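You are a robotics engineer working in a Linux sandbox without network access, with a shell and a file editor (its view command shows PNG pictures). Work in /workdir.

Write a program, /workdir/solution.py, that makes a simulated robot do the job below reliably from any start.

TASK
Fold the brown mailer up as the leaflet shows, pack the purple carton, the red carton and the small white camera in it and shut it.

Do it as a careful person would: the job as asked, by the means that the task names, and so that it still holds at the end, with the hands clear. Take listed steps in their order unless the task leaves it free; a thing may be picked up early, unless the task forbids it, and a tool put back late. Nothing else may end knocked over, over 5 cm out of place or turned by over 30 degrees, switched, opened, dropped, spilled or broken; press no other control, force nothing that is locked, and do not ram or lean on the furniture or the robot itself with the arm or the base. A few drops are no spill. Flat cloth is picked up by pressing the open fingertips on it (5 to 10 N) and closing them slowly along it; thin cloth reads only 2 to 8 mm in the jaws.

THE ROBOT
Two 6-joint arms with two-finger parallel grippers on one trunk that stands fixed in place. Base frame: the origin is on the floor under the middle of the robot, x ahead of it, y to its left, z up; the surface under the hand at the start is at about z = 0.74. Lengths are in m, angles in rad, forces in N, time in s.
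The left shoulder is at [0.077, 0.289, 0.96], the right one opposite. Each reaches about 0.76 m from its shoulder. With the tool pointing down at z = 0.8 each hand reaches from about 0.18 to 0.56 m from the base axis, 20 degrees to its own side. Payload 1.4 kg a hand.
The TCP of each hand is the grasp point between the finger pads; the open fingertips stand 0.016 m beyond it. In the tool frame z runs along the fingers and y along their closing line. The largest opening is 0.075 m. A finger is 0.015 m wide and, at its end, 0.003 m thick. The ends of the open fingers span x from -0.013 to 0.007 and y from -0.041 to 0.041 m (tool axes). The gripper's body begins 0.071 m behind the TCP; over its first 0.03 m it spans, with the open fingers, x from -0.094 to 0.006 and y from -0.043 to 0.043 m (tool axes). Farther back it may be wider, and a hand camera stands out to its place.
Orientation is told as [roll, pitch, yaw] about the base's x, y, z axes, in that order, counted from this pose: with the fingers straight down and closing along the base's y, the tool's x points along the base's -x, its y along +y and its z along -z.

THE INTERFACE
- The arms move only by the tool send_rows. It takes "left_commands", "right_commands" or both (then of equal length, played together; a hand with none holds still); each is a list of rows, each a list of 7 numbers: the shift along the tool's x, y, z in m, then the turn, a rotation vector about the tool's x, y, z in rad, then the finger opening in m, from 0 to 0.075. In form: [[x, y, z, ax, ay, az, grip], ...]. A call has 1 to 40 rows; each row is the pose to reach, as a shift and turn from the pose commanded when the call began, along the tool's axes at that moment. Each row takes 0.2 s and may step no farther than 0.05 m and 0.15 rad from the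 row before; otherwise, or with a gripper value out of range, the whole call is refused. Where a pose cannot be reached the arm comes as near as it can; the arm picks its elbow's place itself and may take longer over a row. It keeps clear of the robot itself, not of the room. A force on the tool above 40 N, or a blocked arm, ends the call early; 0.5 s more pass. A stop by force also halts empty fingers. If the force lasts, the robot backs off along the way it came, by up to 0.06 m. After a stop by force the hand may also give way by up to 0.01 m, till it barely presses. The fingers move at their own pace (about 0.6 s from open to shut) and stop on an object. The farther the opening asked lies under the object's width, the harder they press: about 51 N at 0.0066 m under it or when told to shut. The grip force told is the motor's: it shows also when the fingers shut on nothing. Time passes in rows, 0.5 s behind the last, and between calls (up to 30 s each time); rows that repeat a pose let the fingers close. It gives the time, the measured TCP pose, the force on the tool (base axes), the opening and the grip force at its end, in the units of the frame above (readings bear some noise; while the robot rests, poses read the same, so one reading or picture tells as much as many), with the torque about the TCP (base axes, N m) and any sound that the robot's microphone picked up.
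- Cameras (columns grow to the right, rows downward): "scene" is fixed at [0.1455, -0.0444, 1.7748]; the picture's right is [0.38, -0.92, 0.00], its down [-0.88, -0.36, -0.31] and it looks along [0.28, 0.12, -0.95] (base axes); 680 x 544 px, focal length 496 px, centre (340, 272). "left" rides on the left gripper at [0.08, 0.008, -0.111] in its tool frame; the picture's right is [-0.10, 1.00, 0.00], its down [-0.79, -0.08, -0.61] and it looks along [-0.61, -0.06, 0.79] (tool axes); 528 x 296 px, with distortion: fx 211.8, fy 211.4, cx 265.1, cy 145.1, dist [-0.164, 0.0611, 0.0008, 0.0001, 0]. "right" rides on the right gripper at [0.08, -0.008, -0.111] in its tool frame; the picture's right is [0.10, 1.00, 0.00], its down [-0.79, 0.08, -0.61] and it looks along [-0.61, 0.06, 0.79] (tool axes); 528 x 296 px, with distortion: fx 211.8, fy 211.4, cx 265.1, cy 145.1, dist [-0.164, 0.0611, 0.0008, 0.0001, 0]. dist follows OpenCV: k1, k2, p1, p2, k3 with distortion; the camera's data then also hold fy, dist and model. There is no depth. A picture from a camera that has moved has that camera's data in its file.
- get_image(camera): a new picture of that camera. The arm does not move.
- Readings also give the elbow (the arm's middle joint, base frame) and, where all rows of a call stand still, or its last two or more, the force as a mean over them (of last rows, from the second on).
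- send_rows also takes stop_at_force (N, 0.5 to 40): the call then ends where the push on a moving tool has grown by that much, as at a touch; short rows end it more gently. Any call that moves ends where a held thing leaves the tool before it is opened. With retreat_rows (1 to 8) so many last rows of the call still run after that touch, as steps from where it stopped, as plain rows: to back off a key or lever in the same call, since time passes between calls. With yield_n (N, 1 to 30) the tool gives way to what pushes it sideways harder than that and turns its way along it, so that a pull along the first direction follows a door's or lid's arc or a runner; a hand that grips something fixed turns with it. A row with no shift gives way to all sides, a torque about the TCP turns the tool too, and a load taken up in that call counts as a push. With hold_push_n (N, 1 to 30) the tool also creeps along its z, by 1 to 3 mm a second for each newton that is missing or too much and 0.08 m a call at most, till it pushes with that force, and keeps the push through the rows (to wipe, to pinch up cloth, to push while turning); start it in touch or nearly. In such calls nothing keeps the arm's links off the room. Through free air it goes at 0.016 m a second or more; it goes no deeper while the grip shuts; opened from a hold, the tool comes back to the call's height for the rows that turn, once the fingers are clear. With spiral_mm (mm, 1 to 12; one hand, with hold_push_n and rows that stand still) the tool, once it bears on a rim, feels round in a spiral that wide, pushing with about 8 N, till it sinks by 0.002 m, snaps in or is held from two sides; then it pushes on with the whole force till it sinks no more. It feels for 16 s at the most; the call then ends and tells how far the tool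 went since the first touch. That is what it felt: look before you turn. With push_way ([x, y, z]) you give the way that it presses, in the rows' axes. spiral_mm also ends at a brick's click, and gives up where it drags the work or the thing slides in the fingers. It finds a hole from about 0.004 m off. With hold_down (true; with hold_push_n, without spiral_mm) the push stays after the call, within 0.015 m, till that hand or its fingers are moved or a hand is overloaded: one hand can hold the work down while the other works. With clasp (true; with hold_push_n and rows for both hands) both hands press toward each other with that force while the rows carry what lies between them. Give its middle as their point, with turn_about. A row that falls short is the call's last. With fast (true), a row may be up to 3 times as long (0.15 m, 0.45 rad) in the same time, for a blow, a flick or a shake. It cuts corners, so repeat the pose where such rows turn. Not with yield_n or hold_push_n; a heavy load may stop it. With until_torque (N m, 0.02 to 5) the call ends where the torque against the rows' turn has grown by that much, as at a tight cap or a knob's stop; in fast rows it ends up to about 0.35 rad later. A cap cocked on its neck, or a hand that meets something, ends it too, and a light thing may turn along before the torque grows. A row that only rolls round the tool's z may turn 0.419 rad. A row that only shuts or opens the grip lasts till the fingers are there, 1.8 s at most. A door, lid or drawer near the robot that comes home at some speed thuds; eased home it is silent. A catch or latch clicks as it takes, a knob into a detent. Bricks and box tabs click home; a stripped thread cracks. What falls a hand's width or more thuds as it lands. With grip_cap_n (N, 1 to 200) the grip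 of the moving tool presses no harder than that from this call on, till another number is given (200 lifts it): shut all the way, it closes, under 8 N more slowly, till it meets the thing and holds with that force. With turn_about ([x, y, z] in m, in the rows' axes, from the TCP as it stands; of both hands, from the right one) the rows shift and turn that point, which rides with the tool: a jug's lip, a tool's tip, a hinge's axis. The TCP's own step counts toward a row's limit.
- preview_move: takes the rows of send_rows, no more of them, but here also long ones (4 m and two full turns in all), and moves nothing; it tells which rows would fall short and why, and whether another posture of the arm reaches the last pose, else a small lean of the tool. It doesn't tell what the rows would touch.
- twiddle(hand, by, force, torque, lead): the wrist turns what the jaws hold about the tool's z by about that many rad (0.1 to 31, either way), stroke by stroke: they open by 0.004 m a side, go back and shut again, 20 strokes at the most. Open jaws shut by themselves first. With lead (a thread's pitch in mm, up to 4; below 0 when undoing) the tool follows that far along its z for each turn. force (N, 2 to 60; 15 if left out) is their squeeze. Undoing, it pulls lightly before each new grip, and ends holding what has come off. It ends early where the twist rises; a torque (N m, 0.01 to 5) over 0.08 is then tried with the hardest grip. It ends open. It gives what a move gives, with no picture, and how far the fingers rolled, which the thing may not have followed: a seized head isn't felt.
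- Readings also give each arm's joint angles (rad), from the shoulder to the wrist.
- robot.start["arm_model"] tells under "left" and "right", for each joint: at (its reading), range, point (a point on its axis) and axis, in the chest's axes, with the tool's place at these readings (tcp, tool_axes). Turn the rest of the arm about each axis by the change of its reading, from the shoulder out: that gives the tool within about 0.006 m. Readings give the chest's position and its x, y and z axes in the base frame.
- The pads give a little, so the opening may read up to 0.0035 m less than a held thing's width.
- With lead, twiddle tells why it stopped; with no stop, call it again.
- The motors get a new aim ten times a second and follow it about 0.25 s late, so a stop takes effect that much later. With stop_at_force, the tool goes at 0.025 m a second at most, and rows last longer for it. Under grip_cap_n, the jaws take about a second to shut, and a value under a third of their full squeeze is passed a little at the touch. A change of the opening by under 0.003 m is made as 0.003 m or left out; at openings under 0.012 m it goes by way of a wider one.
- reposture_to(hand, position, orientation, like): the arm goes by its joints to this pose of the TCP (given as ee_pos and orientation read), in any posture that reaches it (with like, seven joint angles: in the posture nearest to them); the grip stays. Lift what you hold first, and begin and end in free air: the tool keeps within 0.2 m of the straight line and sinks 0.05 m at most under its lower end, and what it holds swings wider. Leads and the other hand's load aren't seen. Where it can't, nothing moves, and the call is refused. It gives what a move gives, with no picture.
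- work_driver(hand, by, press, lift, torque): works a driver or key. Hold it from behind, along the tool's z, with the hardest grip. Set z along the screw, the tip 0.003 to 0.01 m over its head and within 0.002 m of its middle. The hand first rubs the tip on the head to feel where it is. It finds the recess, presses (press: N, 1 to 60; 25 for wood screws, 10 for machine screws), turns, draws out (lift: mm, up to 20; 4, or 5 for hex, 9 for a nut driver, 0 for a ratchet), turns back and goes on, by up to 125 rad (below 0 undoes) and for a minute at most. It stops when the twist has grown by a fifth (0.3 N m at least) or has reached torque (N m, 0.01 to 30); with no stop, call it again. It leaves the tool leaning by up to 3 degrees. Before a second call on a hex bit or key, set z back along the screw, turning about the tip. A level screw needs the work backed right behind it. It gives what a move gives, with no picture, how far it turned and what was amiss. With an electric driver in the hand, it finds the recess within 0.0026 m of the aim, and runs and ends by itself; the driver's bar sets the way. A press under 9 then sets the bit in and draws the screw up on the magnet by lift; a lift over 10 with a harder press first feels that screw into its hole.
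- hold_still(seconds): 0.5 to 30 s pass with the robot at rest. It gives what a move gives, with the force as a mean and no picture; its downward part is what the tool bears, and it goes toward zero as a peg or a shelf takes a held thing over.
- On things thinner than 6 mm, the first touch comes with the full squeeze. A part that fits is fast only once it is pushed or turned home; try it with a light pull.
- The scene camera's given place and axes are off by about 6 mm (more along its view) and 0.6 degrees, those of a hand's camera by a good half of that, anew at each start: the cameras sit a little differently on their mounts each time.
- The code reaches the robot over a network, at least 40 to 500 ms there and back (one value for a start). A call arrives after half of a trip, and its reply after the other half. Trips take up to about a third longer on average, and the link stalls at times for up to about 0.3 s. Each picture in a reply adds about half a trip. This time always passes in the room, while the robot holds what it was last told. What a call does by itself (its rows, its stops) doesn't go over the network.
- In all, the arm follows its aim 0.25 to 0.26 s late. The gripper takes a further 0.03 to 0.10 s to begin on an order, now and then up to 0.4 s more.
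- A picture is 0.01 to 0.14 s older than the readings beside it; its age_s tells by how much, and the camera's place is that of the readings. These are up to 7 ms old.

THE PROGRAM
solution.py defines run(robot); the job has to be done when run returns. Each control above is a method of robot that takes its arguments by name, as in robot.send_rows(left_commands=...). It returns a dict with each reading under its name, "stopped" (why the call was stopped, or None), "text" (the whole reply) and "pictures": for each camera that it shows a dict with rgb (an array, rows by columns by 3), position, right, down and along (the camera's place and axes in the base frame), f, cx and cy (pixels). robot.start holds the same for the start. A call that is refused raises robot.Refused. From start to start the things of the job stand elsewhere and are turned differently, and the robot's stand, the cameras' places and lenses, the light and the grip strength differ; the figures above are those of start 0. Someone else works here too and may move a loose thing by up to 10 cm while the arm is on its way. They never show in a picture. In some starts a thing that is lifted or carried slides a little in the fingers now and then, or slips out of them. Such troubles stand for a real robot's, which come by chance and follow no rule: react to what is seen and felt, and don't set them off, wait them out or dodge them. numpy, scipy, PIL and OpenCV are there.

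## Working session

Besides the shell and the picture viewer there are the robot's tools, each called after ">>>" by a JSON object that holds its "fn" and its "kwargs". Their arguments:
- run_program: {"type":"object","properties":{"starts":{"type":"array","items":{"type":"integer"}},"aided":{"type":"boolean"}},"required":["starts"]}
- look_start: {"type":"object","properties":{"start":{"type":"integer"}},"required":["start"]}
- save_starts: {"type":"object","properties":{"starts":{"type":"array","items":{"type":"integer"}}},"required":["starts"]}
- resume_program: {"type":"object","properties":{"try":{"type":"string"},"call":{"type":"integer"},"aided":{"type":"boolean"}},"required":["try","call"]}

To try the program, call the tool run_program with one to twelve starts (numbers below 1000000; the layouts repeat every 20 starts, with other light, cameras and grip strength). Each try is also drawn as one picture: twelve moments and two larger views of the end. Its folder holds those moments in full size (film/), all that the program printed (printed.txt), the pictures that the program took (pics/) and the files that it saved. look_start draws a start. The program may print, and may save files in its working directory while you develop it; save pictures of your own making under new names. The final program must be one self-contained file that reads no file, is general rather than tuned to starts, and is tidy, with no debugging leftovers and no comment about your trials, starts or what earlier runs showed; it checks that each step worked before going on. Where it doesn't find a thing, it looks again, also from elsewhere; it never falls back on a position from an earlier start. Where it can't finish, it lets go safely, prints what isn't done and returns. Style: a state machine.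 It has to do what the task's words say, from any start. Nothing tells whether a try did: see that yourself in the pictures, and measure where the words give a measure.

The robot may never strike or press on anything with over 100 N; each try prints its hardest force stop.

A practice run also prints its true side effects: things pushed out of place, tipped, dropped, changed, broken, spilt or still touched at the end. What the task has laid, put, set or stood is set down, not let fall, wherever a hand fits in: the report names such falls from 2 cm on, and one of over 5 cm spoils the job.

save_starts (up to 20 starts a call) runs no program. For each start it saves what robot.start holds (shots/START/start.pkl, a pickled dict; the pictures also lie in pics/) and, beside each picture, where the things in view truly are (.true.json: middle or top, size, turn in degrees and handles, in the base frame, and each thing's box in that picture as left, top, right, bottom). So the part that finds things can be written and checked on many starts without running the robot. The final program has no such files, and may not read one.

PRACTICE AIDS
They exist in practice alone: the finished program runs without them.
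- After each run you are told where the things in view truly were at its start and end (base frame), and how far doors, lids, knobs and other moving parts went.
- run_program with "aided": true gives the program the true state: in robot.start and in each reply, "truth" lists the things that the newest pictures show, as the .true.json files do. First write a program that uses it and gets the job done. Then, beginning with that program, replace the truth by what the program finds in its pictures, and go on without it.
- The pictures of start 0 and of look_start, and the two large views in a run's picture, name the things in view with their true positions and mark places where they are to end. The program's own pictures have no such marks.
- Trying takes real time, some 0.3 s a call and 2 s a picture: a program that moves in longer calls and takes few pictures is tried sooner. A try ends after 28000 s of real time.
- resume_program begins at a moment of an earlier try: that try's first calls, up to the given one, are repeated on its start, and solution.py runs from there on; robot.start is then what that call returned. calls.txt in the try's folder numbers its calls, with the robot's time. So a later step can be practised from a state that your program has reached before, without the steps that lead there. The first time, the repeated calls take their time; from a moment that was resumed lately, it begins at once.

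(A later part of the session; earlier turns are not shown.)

View /workdir/tmp/m0.png

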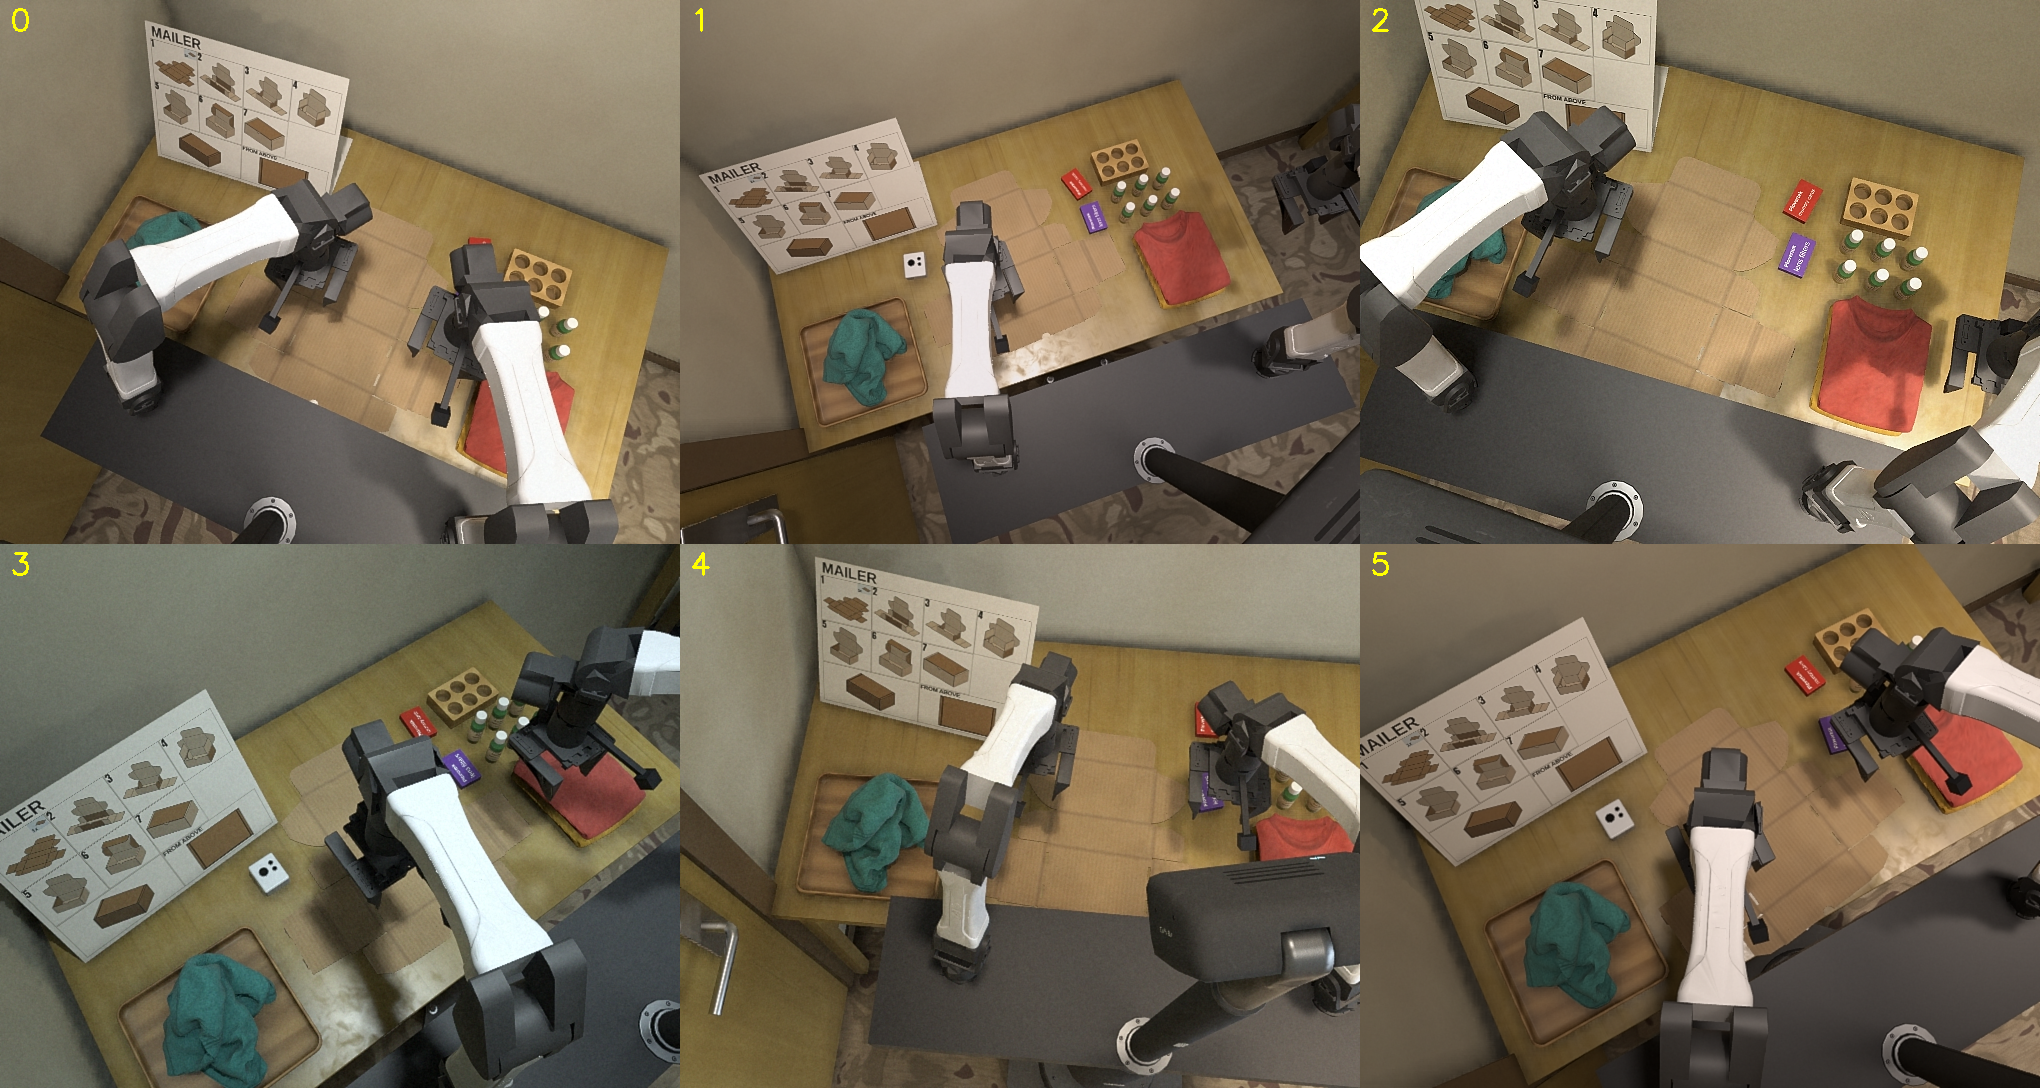

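View /workdir/tmp/m6.png

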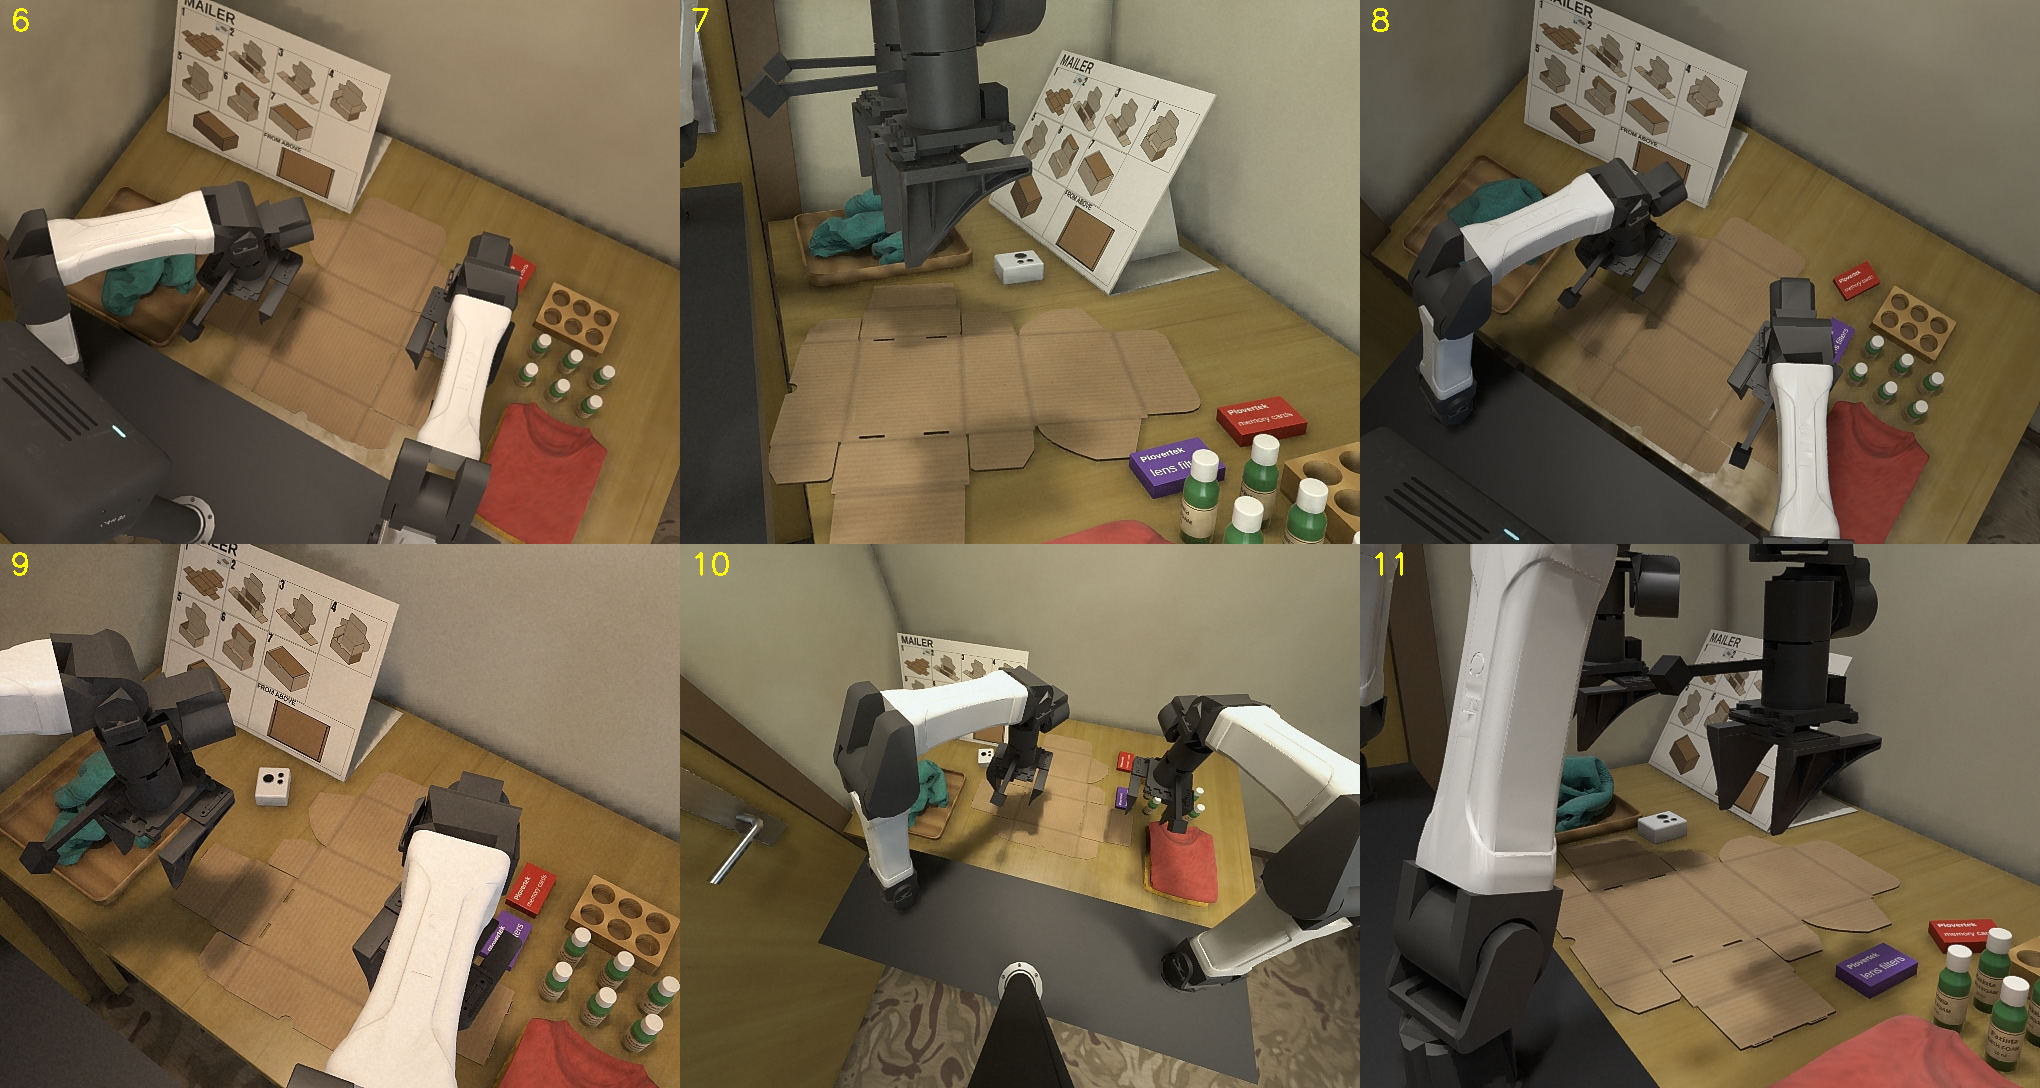

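View /workdir/tmp/m12.png

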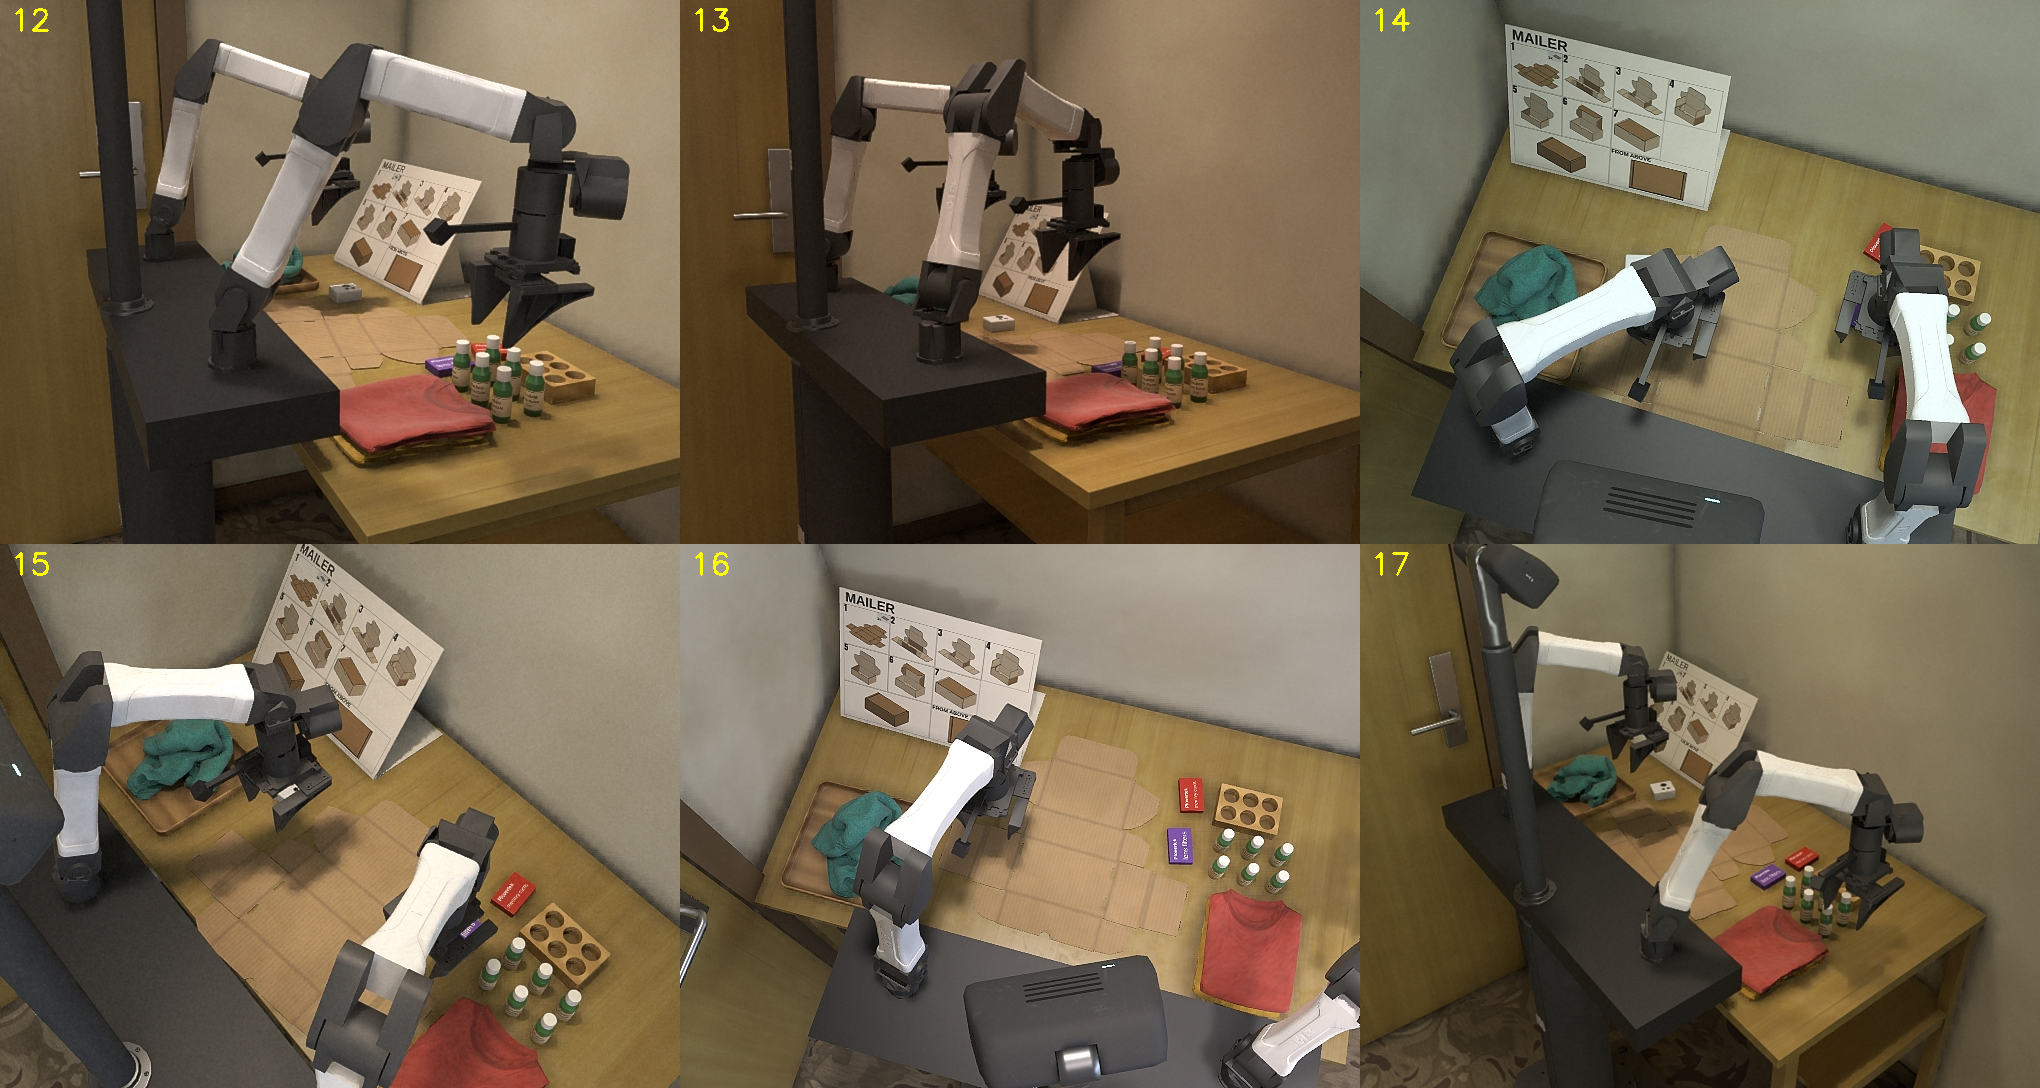

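```bash
cd /workdir; mkdir -p dev
cat > dev/lib0.py <<'E'
import time, pickle, json
import numpy as np, cv2
from scipy.spatial.transform import Rotation as Rot
R0=np.diag([-1.,1.,-1.])
def ori2R(o): return Rot.from_euler('xyz',o).as_matrix()@R0
def R2ori(R): return Rot.from_matrix(R@R0).as_euler('xyz')
class Rob:
    def __init__(s,robot):
        s.r=robot; s.last=robot.start
        s.p={h:np.array(robot.start[h+'_ee_pos']) for h in('left','right')}
        s.R={h:ori2R(robot.start[h+'_orientation']) for h in('left','right')}
        s.g={h:0.075 for h in('left','right')}
    def go(s,step=0.04,rstep=0.12,hold=1,kw={},**tg):
        n=1
        for h,(p,R,g) in tg.items():
            n=max(n,int(np.ceil(np.linalg.norm(np.array(p)-s.p[h])/step)),int(np.ceil(Rot.from_matrix(s.R[h].T@R).magnitude()/rstep)))
        a={}
        for h,(p,R,g) in tg.items():
            d=s.R[h].T@(np.array(p)-s.p[h]); rv=Rot.from_matrix(s.R[h].T@R).as_rotvec()
            a[h+'_commands']=[[*(d*min(1,(i+1)/n)),*(rv*min(1,(i+1)/n)),g] for i in range(n+hold)]
            a[h+'_commands']=[[float(x) for x in r] for r in a[h+'_commands']]
            s.p[h]=np.array(p,float); s.R[h]=R; s.g[h]=g
        t=time.time()
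        s.last=s.r.send_rows(**a,**kw)
        print('send',n,'real %.2f'%(time.time()-t),'stopped',s.last['stopped'],list(s.last.get('pictures',{})))
        for h in tg:
            print('  ',h,'cmd',np.round(s.p[h],4),'err mm',np.round((np.array(s.last[h+'_ee_pos'])-s.p[h])*1000,1),'rot',np.round(np.degrees(Rot.from_matrix(ori2R(s.last[h+'_orientation'])@s.R[h].T).as_rotvec()),1),'F',s.last[h+'_ft_force'],'q',s.last[h+'_joint angles'])
        return s.last
E
cat > dev/e1.py <<'E'
def run(robot):
    b=Rob(robot)
    print([k for k in robot.start])
    print([m for m in dir(robot) if not m.startswith('_')])
    r=b.go(left=([0.3,0.45,1.0],ori2R([0,0,0]),0.075),right=([0.3,-0.45,1.0],ori2R([0,0,0]),0.075))
    print(r['text']); print(list(r))
    t=time.time(); r=robot.get_image(camera='scene'); print('img',time.time()-t, r['text'], list(r))
    for th in r['truth']['things'] if isinstance(r['truth'],dict) else r['truth']: print(th)
    t=time.time(); r=robot.preview_move(left_commands=[[-0.5,0,0,0,0,0,0.05]]); print('prev',time.time()-t, r['text'], list(r))
    t=time.time(); r=robot.hold_still(seconds=1); print('hold',time.time()-t, r['text'], list(r))
    b.go(left=([0.45,0.25,0.98],ori2R([0,-0.2,0.4]),0.075))
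    robot.get_image(camera='left')
    b.go(left=([0.40,0.0,0.95],ori2R([0,0.5,0]),0.075))
    robot.get_image(camera='left')
    b.go(left=([0.30,0.0,0.85],ori2R([0,0.5,0]),0.0))
    robot.get_image(camera='left')
    robot.get_image(camera='scene')
E
cat dev/lib0.py dev/e1.py > solution.py
```

```text
(no output)
```

>>> {"fn": "run_program", "kwargs": {"starts": [7], "aided": true}}

```text
start 7: the program ran to its end; ended at 10 s after 11 calls; force stops 0; side effects: none; picture: runs/002_start7/film.png
truly, at the start (base frame, m): brown mailer middle [0.314, -0.009, 0.741], turned -104.0 degrees; purple carton middle [0.52, -0.245, 0.748], turned -90.0 degrees; brown mailer inside top [0.318, -0.01, 0.743], turned -104.0 degrees; red carton middle [0.638, -0.212, 0.748], turned -94.0 degrees; small white camera middle [0.527, 0.215, 0.754], turned -93.0 degrees; brown mailer left outer wall middle [0.348, 0.125, 0.741], turned to 0.0 degrees (shut 90.0, open 0.0); brown mailer left front ear middle [0.252, 0.138, 0.741], turned to -0.0 degrees (shut 90.0, open 0.0); brown mailer left wall top middle [0.357, 0.163, 0.741], turned to 0.0 degrees (shut 90.0, open 0.0); brown mailer left inner wall middle [0.366, 0.2, 0.741], turned to 0.0 degrees (shut 90.0, open 0.0); brown mailer right outer wall middle [0.28, -0.144, 0.741], turned to 0.0 degrees (shut 90.0, open 0.0); brown mailer right wall top middle [0.271, -0.182, 0.741], turned to 0.0 degrees (shut 90.0, open 0.0); brown mailer left back ear middle [0.438, 0.091, 0.741], turned to 0.0 degrees (shut 90.0, open 0.0); brown mailer front wall middle [0.22, 0.014, 0.741], turned to 0.0 degrees (shut 90.0, open 0.0); brown mailer right inner wall middle [0.261, -0.219, 0.741], turned to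 0.0 degrees (shut 90.0, open 0.0); brown mailer right back ear middle [0.376, -0.156, 0.741], turned to 0.0 degrees (shut 90.0, open 0.0); brown mailer right front ear middle [0.19, -0.11, 0.741], turned to -0.0 degrees (shut 90.0, open 0.0)
truly, at the end (base frame, m): brown mailer middle [0.314, -0.009, 0.741], turned -104.0 degrees; purple carton middle [0.52, -0.245, 0.748], turned -90.0 degrees; brown mailer inside top [0.318, -0.01, 0.743], turned -104.0 degrees; red carton middle [0.638, -0.212, 0.748], turned -94.0 degrees; small white camera middle [0.527, 0.215, 0.754], turned -93.0 degrees; brown mailer left inner wall middle [0.366, 0.2, 0.741], turned to 0.0 degrees (shut 90.0, open 0.0); brown mailer left wall top middle [0.357, 0.163, 0.741], turned to 0.0 degrees (shut 90.0, open 0.0); brown mailer left outer wall middle [0.348, 0.125, 0.741], turned to 0.0 degrees (shut 90.0, open 0.0); brown mailer left back ear middle [0.438, 0.091, 0.741], turned to 0.0 degrees (shut 90.0, open 0.0); brown mailer left front ear middle [0.252, 0.138, 0.741], turned to -0.0 degrees (shut 90.0, open 0.0); brown mailer left lid wing middle [0.53, 0.059, 0.741], turned to 0.0 degrees (shut 90.0, open 0.0); brown mailer back wall middle [0.408, -0.033, 0.741], turned to -0.0 degrees (shut 90.0, open 0.0); teal t-shirt middle [0.374, 0.393, 0.775], its own corners (two of the hem, then the upper outer ends) [[0.367, 0.466, 0.746], [0.351, 0.438, 0.745], [0.39, 0.334, 0.748], [0.334, 0.489, 0.745]], the middle of its top edge [0.39, 0.442, 0.788], 20% lying open; folded red t-shirt middle [0.353, -0.408, 0.771], turned -89.0 degrees; laundry tray middle [0.355, 0.4, 0.751], turned -90.0 degrees; brown mailer front wall middle [0.22, 0.014, 0.741], turned to 0.0 degrees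 (shut 90.0, open 0.0)
truly, parts that move: brown mailer left outer wall turns from 90 (shut) to 0 (open) degrees: 0 at the start, 0 to 0 on the way, 0 at the end; brown mailer left front ear turns from 90 (shut) to 0 (open) degrees: -0 at the start, -0 to -0 on the way, -0 at the end; brown mailer left wall top turns from 90 (shut) to 0 (open) degrees: 0 at the start, 0 to 0 on the way, 0 at the end; brown mailer left inner wall turns from 90 (shut) to 0 (open) degrees: 0 at the start, 0 to 0 on the way, 0 at the end; brown mailer right outer wall turns from 90 (shut) to 0 (open) degrees: 0 at the start, 0 to 0 on the way, 0 at the end; brown mailer right wall top turns from 90 (shut) to 0 (open) degrees: 0 at the start, 0 to 0 on the way, 0 at the end; brown mailer left back ear turns from 90 (shut) to 0 (open) degrees: 0 at the start, 0 to 0 on the way, 0 at the end; brown mailer front wall turns from 90 (shut) to 0 (open) degrees: 0 at the start, 0 to 0 on the way, 0 at the end

{'name': 'brown mailer right inner wall', 'centre': [0.261, -0.219, 0.741], 'handles': [[0.255, -0.246, 0.741]], 'moves': 'turns', 'axis': [-0.97, 0.24, 0.0], 'pivot': [0.27, -0.185, 0.741], 'now': 0.0, 'shut_open': [90.0, 0.0]}
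{'name': 'brown mailer left inner wall', 'centre': [0.366, 0.2, 0.741], 'handles': [[0.373, 0.227, 0.741]], 'moves': 'turns', 'axis': [0.97, -0.24, 0.0], 'pivot': [0.358, 0.166, 0.741], 'now': 0.0, 'shut_open': [90.0, 0.0]}
prev 0.14975476264953613 left hand would fall short: row 1 (row 1: joint 4 at its end (1 is at the shoulder); short by 0.411 m and 0.0 rad; no clear posture reaches the last pose from here) ['stopped', 'text', 'left hand would fall short', 'truth', 'pictures']
hold 0.9940855503082275 t: 4.3
left_ee_pos: [0.2999, 0.4493, 1.0]
left_orientation: [0.012, 0.0, 0.002]
left_ft_force: [-2.2, -1.5, -1.3]
left_mean force: [-1.91, -1.18, -1.56]
left_wrist_torque: [0.05, -0.02, 0.05]
left_grip_width: 0.0749
left_finger_force: 0.0
left_joint angles: [-0.478, 0.183, 0.0, 1.545, 1.407, 1.581, -0.476]
left_elbow: [0.1199, 0.3311, 1.22]
right_ee_pos: [0.2992, -0.4484, 1.0001]
right_orientation: [-0.009, -0.002, -0.003]
right_ft_force: [-1.5, 1.8, -0.9]
right_mean force: [-1.88, 1.55, -1.18]
right_wrist_torque: [-0.01, -0.01, -0.03]
right_grip_width: 0.0749
right_finger_force: 0.0
right_joint angles: [-0.48, 0.18, 0.0, 1.55, 1.407, 1.578, -0.476]
right_elbow: [0.1201, -0.3311, 1.22]
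chest position: [0.0001, 0.0001, 0.96]
chest axes: [[1.0, 0.0, 0.0], [0.0, 1.0, 0.0], [0.0, 0.0, 1.0]] ['stopped', 'text', 't', 'left_ee_pos', 'left_orientation', 'left_ft_force', 'left_mean force', 'left_wrist_torque', 'left_grip_width', 'left_finger_force', 'left_joint angles', 'left_elbow', 'right_ee_pos', 'right_orientation', 'right_ft_force', 'right_mean force', 'right_wrist_torque', 'right_grip_width', 'right_finger_force', 'right_joint angles', 'right_elbow', 'chest position', 'chest axes', 'truth', 'pictures']
send 7 real 1.41 stopped None []
   left cmd [0.45 0.25 0.98] err mm [-2.8  0.7  2. ] rot [-0.4 -0.1 -0.2] F [-0.3, 0.3, 0.9] q [0.112, 0.452, 0.0, 1.244, 1.269, 1.662, 0.501]
send 7 real 0.83 stopped None []
   left cmd [0.4  0.   0.95] err mm [ 34.2 180.3  23.9] rot [  5.9 -28.8  15.4] F [-4.7, 1.4, -1.6] q [0.264, 0.668, 0.0, 0.953, 1.525, 1.602, 0.548]
send 4 real 1.13 stopped None []
   left cmd [0.3  0.   0.85] err mm [ 96.7 171.1 -12.8] rot [  5.7 -28.1  15.3] F [1.8, -1.0, -0.2] q [0.311, 0.602, 0.0, 1.618, 0.941, 1.597, 0.592]
```

```bash
cd /workdir; ls -R runs/002_start7; cat runs/002_start7/calls.txt; cut -c1-400 runs/002_start7/printed.txt | head -60
```

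```text
runs/002_start7:
calls.txt
film
film.png
pics
printed.txt
solution.py

runs/002_start7/film:
00_0s.png
01_0s.png
02_3s.png
03_3s.png
04_3s.png
05_8s.png
06_8s.png
07_10s.png
08_10s.png
09_10s.png
10_10s.png
11_10s.png

runs/002_start7/pics:
000_left.json
000_left.png
000_right.json
000_right.png
000_scene.json
000_scene.png
002_scene.json
002_scene.png
006_left.json
006_left.png
009_left.json
009_left.png
011_left.json
011_left.png
012_scene.json
012_scene.png
1 2.6 s send_rows
2 2.6 s get_image
3 2.7 s preview_move
4 4.3 s hold_still
5 6.5 s send_rows
6 6.5 s get_image
7 7.7 s send_rows
8 7.8 s get_image
9 9.4 s send_rows
10 9.5 s get_image
11 9.6 s get_image
['stopped', 'text', 't', 'left_ee_pos', 'left_orientation', 'left_ft_force', 'left_wrist_torque', 'left_grip_width', 'left_finger_force', 'left_joint angles', 'left_elbow', 'right_ee_pos', 'right_orientation', 'right_ft_force', 'right_wrist_torque', 'right_grip_width', 'right_finger_force', 'right_joint angles', 'right_elbow', 'chest position', 'chest axes', 'truth', 'pictures', 'arm_model']
['Refused', 'start']
send 9 real 1.73 stopped None []
   left cmd [0.3  0.45 1.  ] err mm [-0.2 -0.8  0. ] rot [0.7 0.  0.1] F [-1.7, 0.1, -1.6] q [-0.478, 0.183, 0.0, 1.545, 1.407, 1.581, -0.476]
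   right cmd [ 0.3  -0.45  1.  ] err mm [-0.8  1.8  0. ] rot [-0.5 -0.1 -0.1] F [-1.8, 1.7, -1.1] q [-0.478, 0.18, 0.0, 1.55, 1.407, 1.576, -0.476]
t: 2.6
left_ee_pos: [0.2998, 0.4492, 1.0]
left_orientation: [0.012, 0.0, 0.002]
left_ft_force: [-1.7, 0.1, -1.6]
left_wrist_torque: [0.04, -0.01, 0.03]
left_grip_width: 0.0749
left_finger_force: 0.1
left_joint angles: [-0.478, 0.183, 0.0, 1.545, 1.407, 1.581, -0.476]
left_elbow: [0.1199, 0.3311, 1.22]
right_ee_pos: [0.2992, -0.4482, 1.0]
right_orientation: [-0.009, -0.002, -0.002]
right_ft_force: [-1.8, 1.7, -1.1]
right_wrist_torque: [-0.03, 0.0, 0.0]
right_grip_width: 0.0749
right_finger_force: 0.2
right_joint angles: [-0.478, 0.18, 0.0, 1.55, 1.407, 1.576, -0.476]
right_elbow: [0.1201, -0.3311, 1.22]
left joints allow a turn about the tool's z of: [1.571, -2.618]
right joints allow a turn about the tool's z of: [2.618, -1.571]
chest position: [0.0001, 0.0001, 0.96]
chest axes: [[1.0, 0.0, 0.0], [0.0, 1.0, 0.0], [0.0, 0.0, 1.0]]
['stopped', 'text', 't', 'left_ee_pos', 'left_orientation', 'left_ft_force', 'left_wrist_torque', 'left_grip_width', 'left_finger_force', 'left_joint angles', 'left_elbow', 'right_ee_pos', 'right_orientation', 'right_ft_force', 'right_wrist_torque', 'right_grip_width', 'right_finger_force', 'right_joint angles', 'right_elbow', "left joints allow a turn about the tool's z of", "right joints allow a
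img 0.5213034152984619 taken ['stopped', 'text', 'taken', 'truth', 'pictures']
{'name': 'brown mailer', 'centre': [0.314, -0.009, 0.741], 'size': [0.206, 0.123, 0.003], 'yaw': -104.0, 'tilt': 0, 'foot_top_z': [0.74, 0.743]}
{'name': 'purple carton', 'centre': [0.52, -0.245, 0.748], 'size': [0.048, 0.075, 0.016], 'yaw': -90.0, 'tilt': 0, 'foot_top_z': [0.74, 0.756]}
{'name': 'brown mailer inside', 'top': [0.318, -0.01, 0.743], 'size': [0.162, 0.096], 'yaw': -104.0}
{'name': 'red carton', 'centre': [0.638, -0.212, 0.748], 'size': [0.048, 0.075, 0.016], 'yaw': -94.0, 'tilt': 0, 'foot_top_z': [0.74, 0.756]}
{'name': 'small white camera', 'centre': [0.527, 0.215, 0.754], 'size': [0.052, 0.062, 0.028], 'yaw': -93.0, 'tilt': 0, 'foot_top_z': [0.74, 0.768]}
{'name': 'folded red t-shirt', 'centre': [0.353, -0.408, 0.771], 'size': [0.189, 0.229, 0.021], 'yaw': -89.0, 'tilt': 0, 'foot_top_z': [0.761, 0.782]}
{'name': 'teal t-shirt', 'centre': [0.374, 0.393, 0.775], 'corners': [[0.367, 0.291, 0.758], [0.467, 0.386, 0.791], [0.34, 0.503, 0.747], [0.246, 0.387, 0.756]], 'top_z': 0.841, 'own_corners': [[0.367, 0.466, 0.746], [0.351, 0.438, 0.745], [0.39, 0.334, 0.748], [0.334, 0.489, 0.745]], 'lies_open': 0.2, 'neck': [0.39, 0.442, 0.788]}
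{'name': 'folded yellow t-shirt', 'centre': [0.351, -0.405, 0.75], 'size': [0.189, 0.229, 0.021], 'yaw': -91.0, 'tilt': 0, 'foot_top_z': [0.738, 0.762]}
{'name': 'laundry tray', 'centre': [0.355, 0.4, 0.751], 'size': [0.262, 0.246, 0.022], 'yaw': -90.0, 'tilt': 0, 'foot_top_z': [0.74, 0.762]}
{'name': 'travel bottle', 'centre': [0.495, -0.436, 0.782], 'size': [0.029, 0.029, 0.084], 'yaw': -90.0, 'tilt': 0, 'foot_top_z': [0.74, 0.824]}
{'name': 'travel bottle', 'centre': [0.495, -0.378, 0.782], 'size': [0.029, 0.029, 0.084], 'yaw': -65.0, 'tilt': 0, 'foot_top_z': [0.74, 0.824]}
{'name': 'travel bottle', 'centre': [0.495, -0.32, 0.782], 'size': [0.029, 0.029, 0.084], 'yaw': -115.0, 'tilt': 0, 'foot_top_z': [0.74, 0.824]}
{'name': 'travel bottle', 'centre': [0.553, -0.436, 0.782], 'size': [0.029, 0.029, 0.084], 'yaw': -65.0, 'tilt': 0, 'foot_top_z': [0.74, 0.824]}
{'name': 'travel bottle', 'centre': [0.553, -0.378, 0.782], 'size': [0.029, 0.029, 0.084], 'yaw': -115.0, 'tilt': 0, 'foot_top_z': [0.74, 0.824]}
{'name': 'brown mailer right inner wall', 'centre': [0.261, -0.219, 0.741], 'handles': [[0.255, -0.246, 0.741]], 'moves': 'turns', 'axis': [-0.97, 0.24, 0.0], 'pivot': [0.27, -0.185, 0.741], 'now': 0.0, 'shut_open': [90.0, 0.0]}
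{'name': 'brown mailer left inner wall', 'centre': [0.366, 0.2, 0.741], 'handles': [[0.373, 0.227, 0.741]], 'moves': 'turns', 'axis': [0.97, -0.24, 0.0], 'pivot': [0.358, 0.166, 0.741], 'now': 0.0, 'shut_open': [90.0, 0.0]}
prev 0.14975476264953613 left hand would fall short: row 1 (row 1: joint 4 at its end (1 is at the shoulder); short by 0.411 m and 0.0 rad; no clear posture reaches the last pose from here) ['stopped', 'text', 'left hand would fall short', 'truth', 'pictures']
hold 0.9940855503082275 t: 4.3
left_ee_pos: [0.2999, 0.4493, 1.0]
left_orientation: [0.012, 0.0, 0.002]
left_ft_force: [-2.2, -1.5, -1.3]
left_mean force: [-1.91, -1.18, -1.56]
left_wrist_torque: [0.05, -0.02, 0.05]
left_grip_width: 0.0749
left_finger_force: 0.0
left_joint angles: [-0.478, 0.183, 0.0, 1.545, 1.407, 1.581, -0.476]
left_elbow: [0.1199, 0.3311, 1.22]
right_ee_pos: [0.2992, -0.4484, 1.0001]
right_orientation: [-0.009, -0.002, -0.003]
right_ft_force: [-1.5, 1.8, -0.9]
right_mean force: [-1.88, 1.55, -1.18]
right_wrist_torque: [-0.01, -0.01, -0.03]
```

View /workdir/runs/002_start7/film.png

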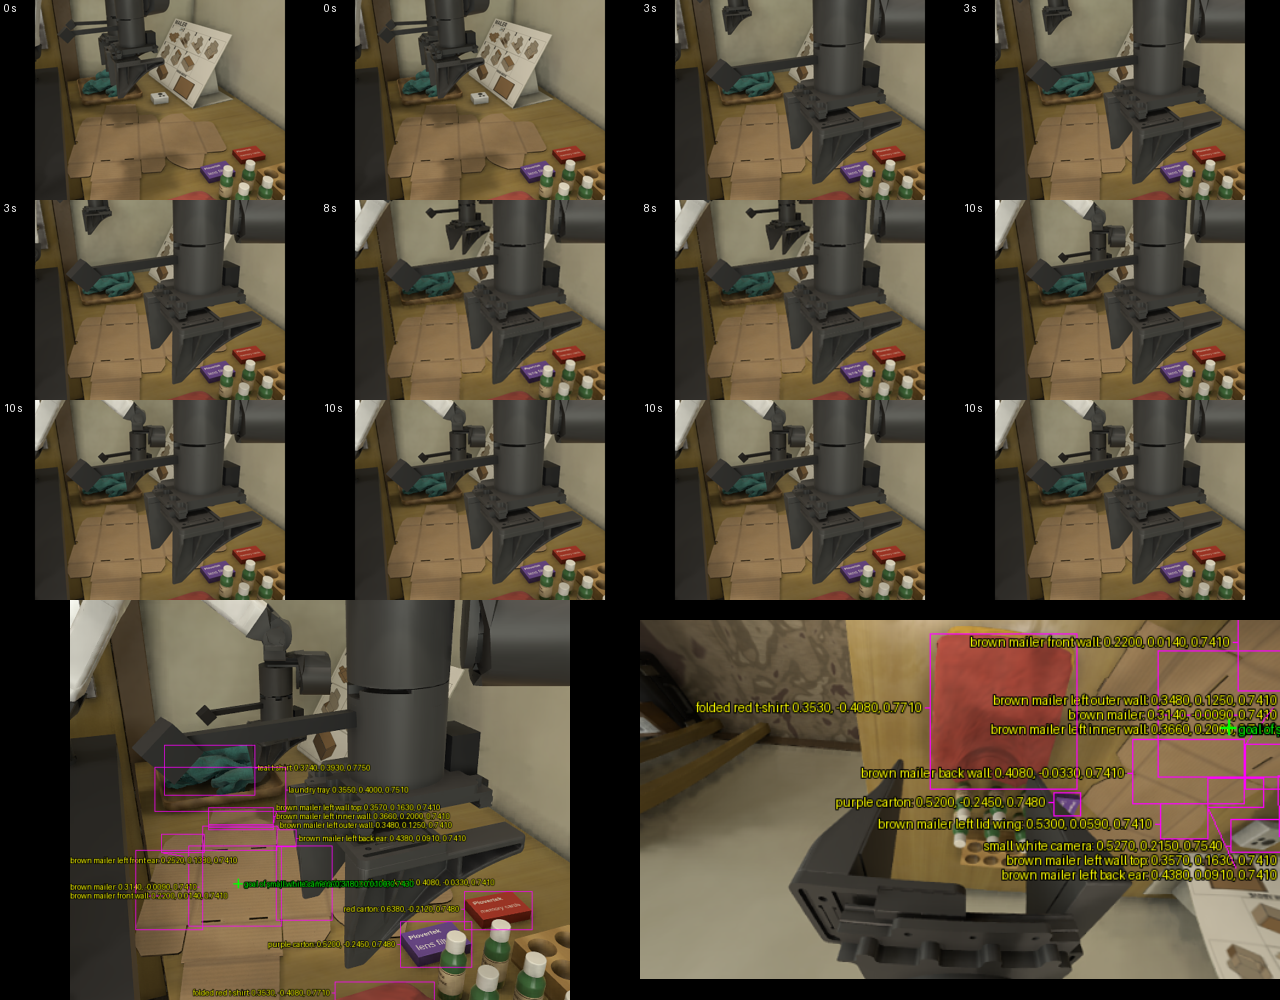

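```bash
cd /workdir; python3 -c "
import cv2, numpy as np
r='runs/002_start7/pics/'
a=cv2.imread(r+'012_scene.png'); a=cv2.resize(a,None,fx=1.5,fy=1.5,interpolation=cv2.INTER_CUBIC)
a=(255*(a/255.)**0.7).astype(np.uint8)
b=[cv2.resize(cv2.imread(r+n),None,fx=1.378,fy=1.378,interpolation=cv2.INTER_CUBIC) for n in ['006_left.png','011_left.png']]
b=np.vstack(b); print(a.shape,b.shape)
cv2.imwrite('tmp/a.png',np.hstack([a,b]))
"
```

```text
(816, 1020, 3) (816, 728, 3)
```

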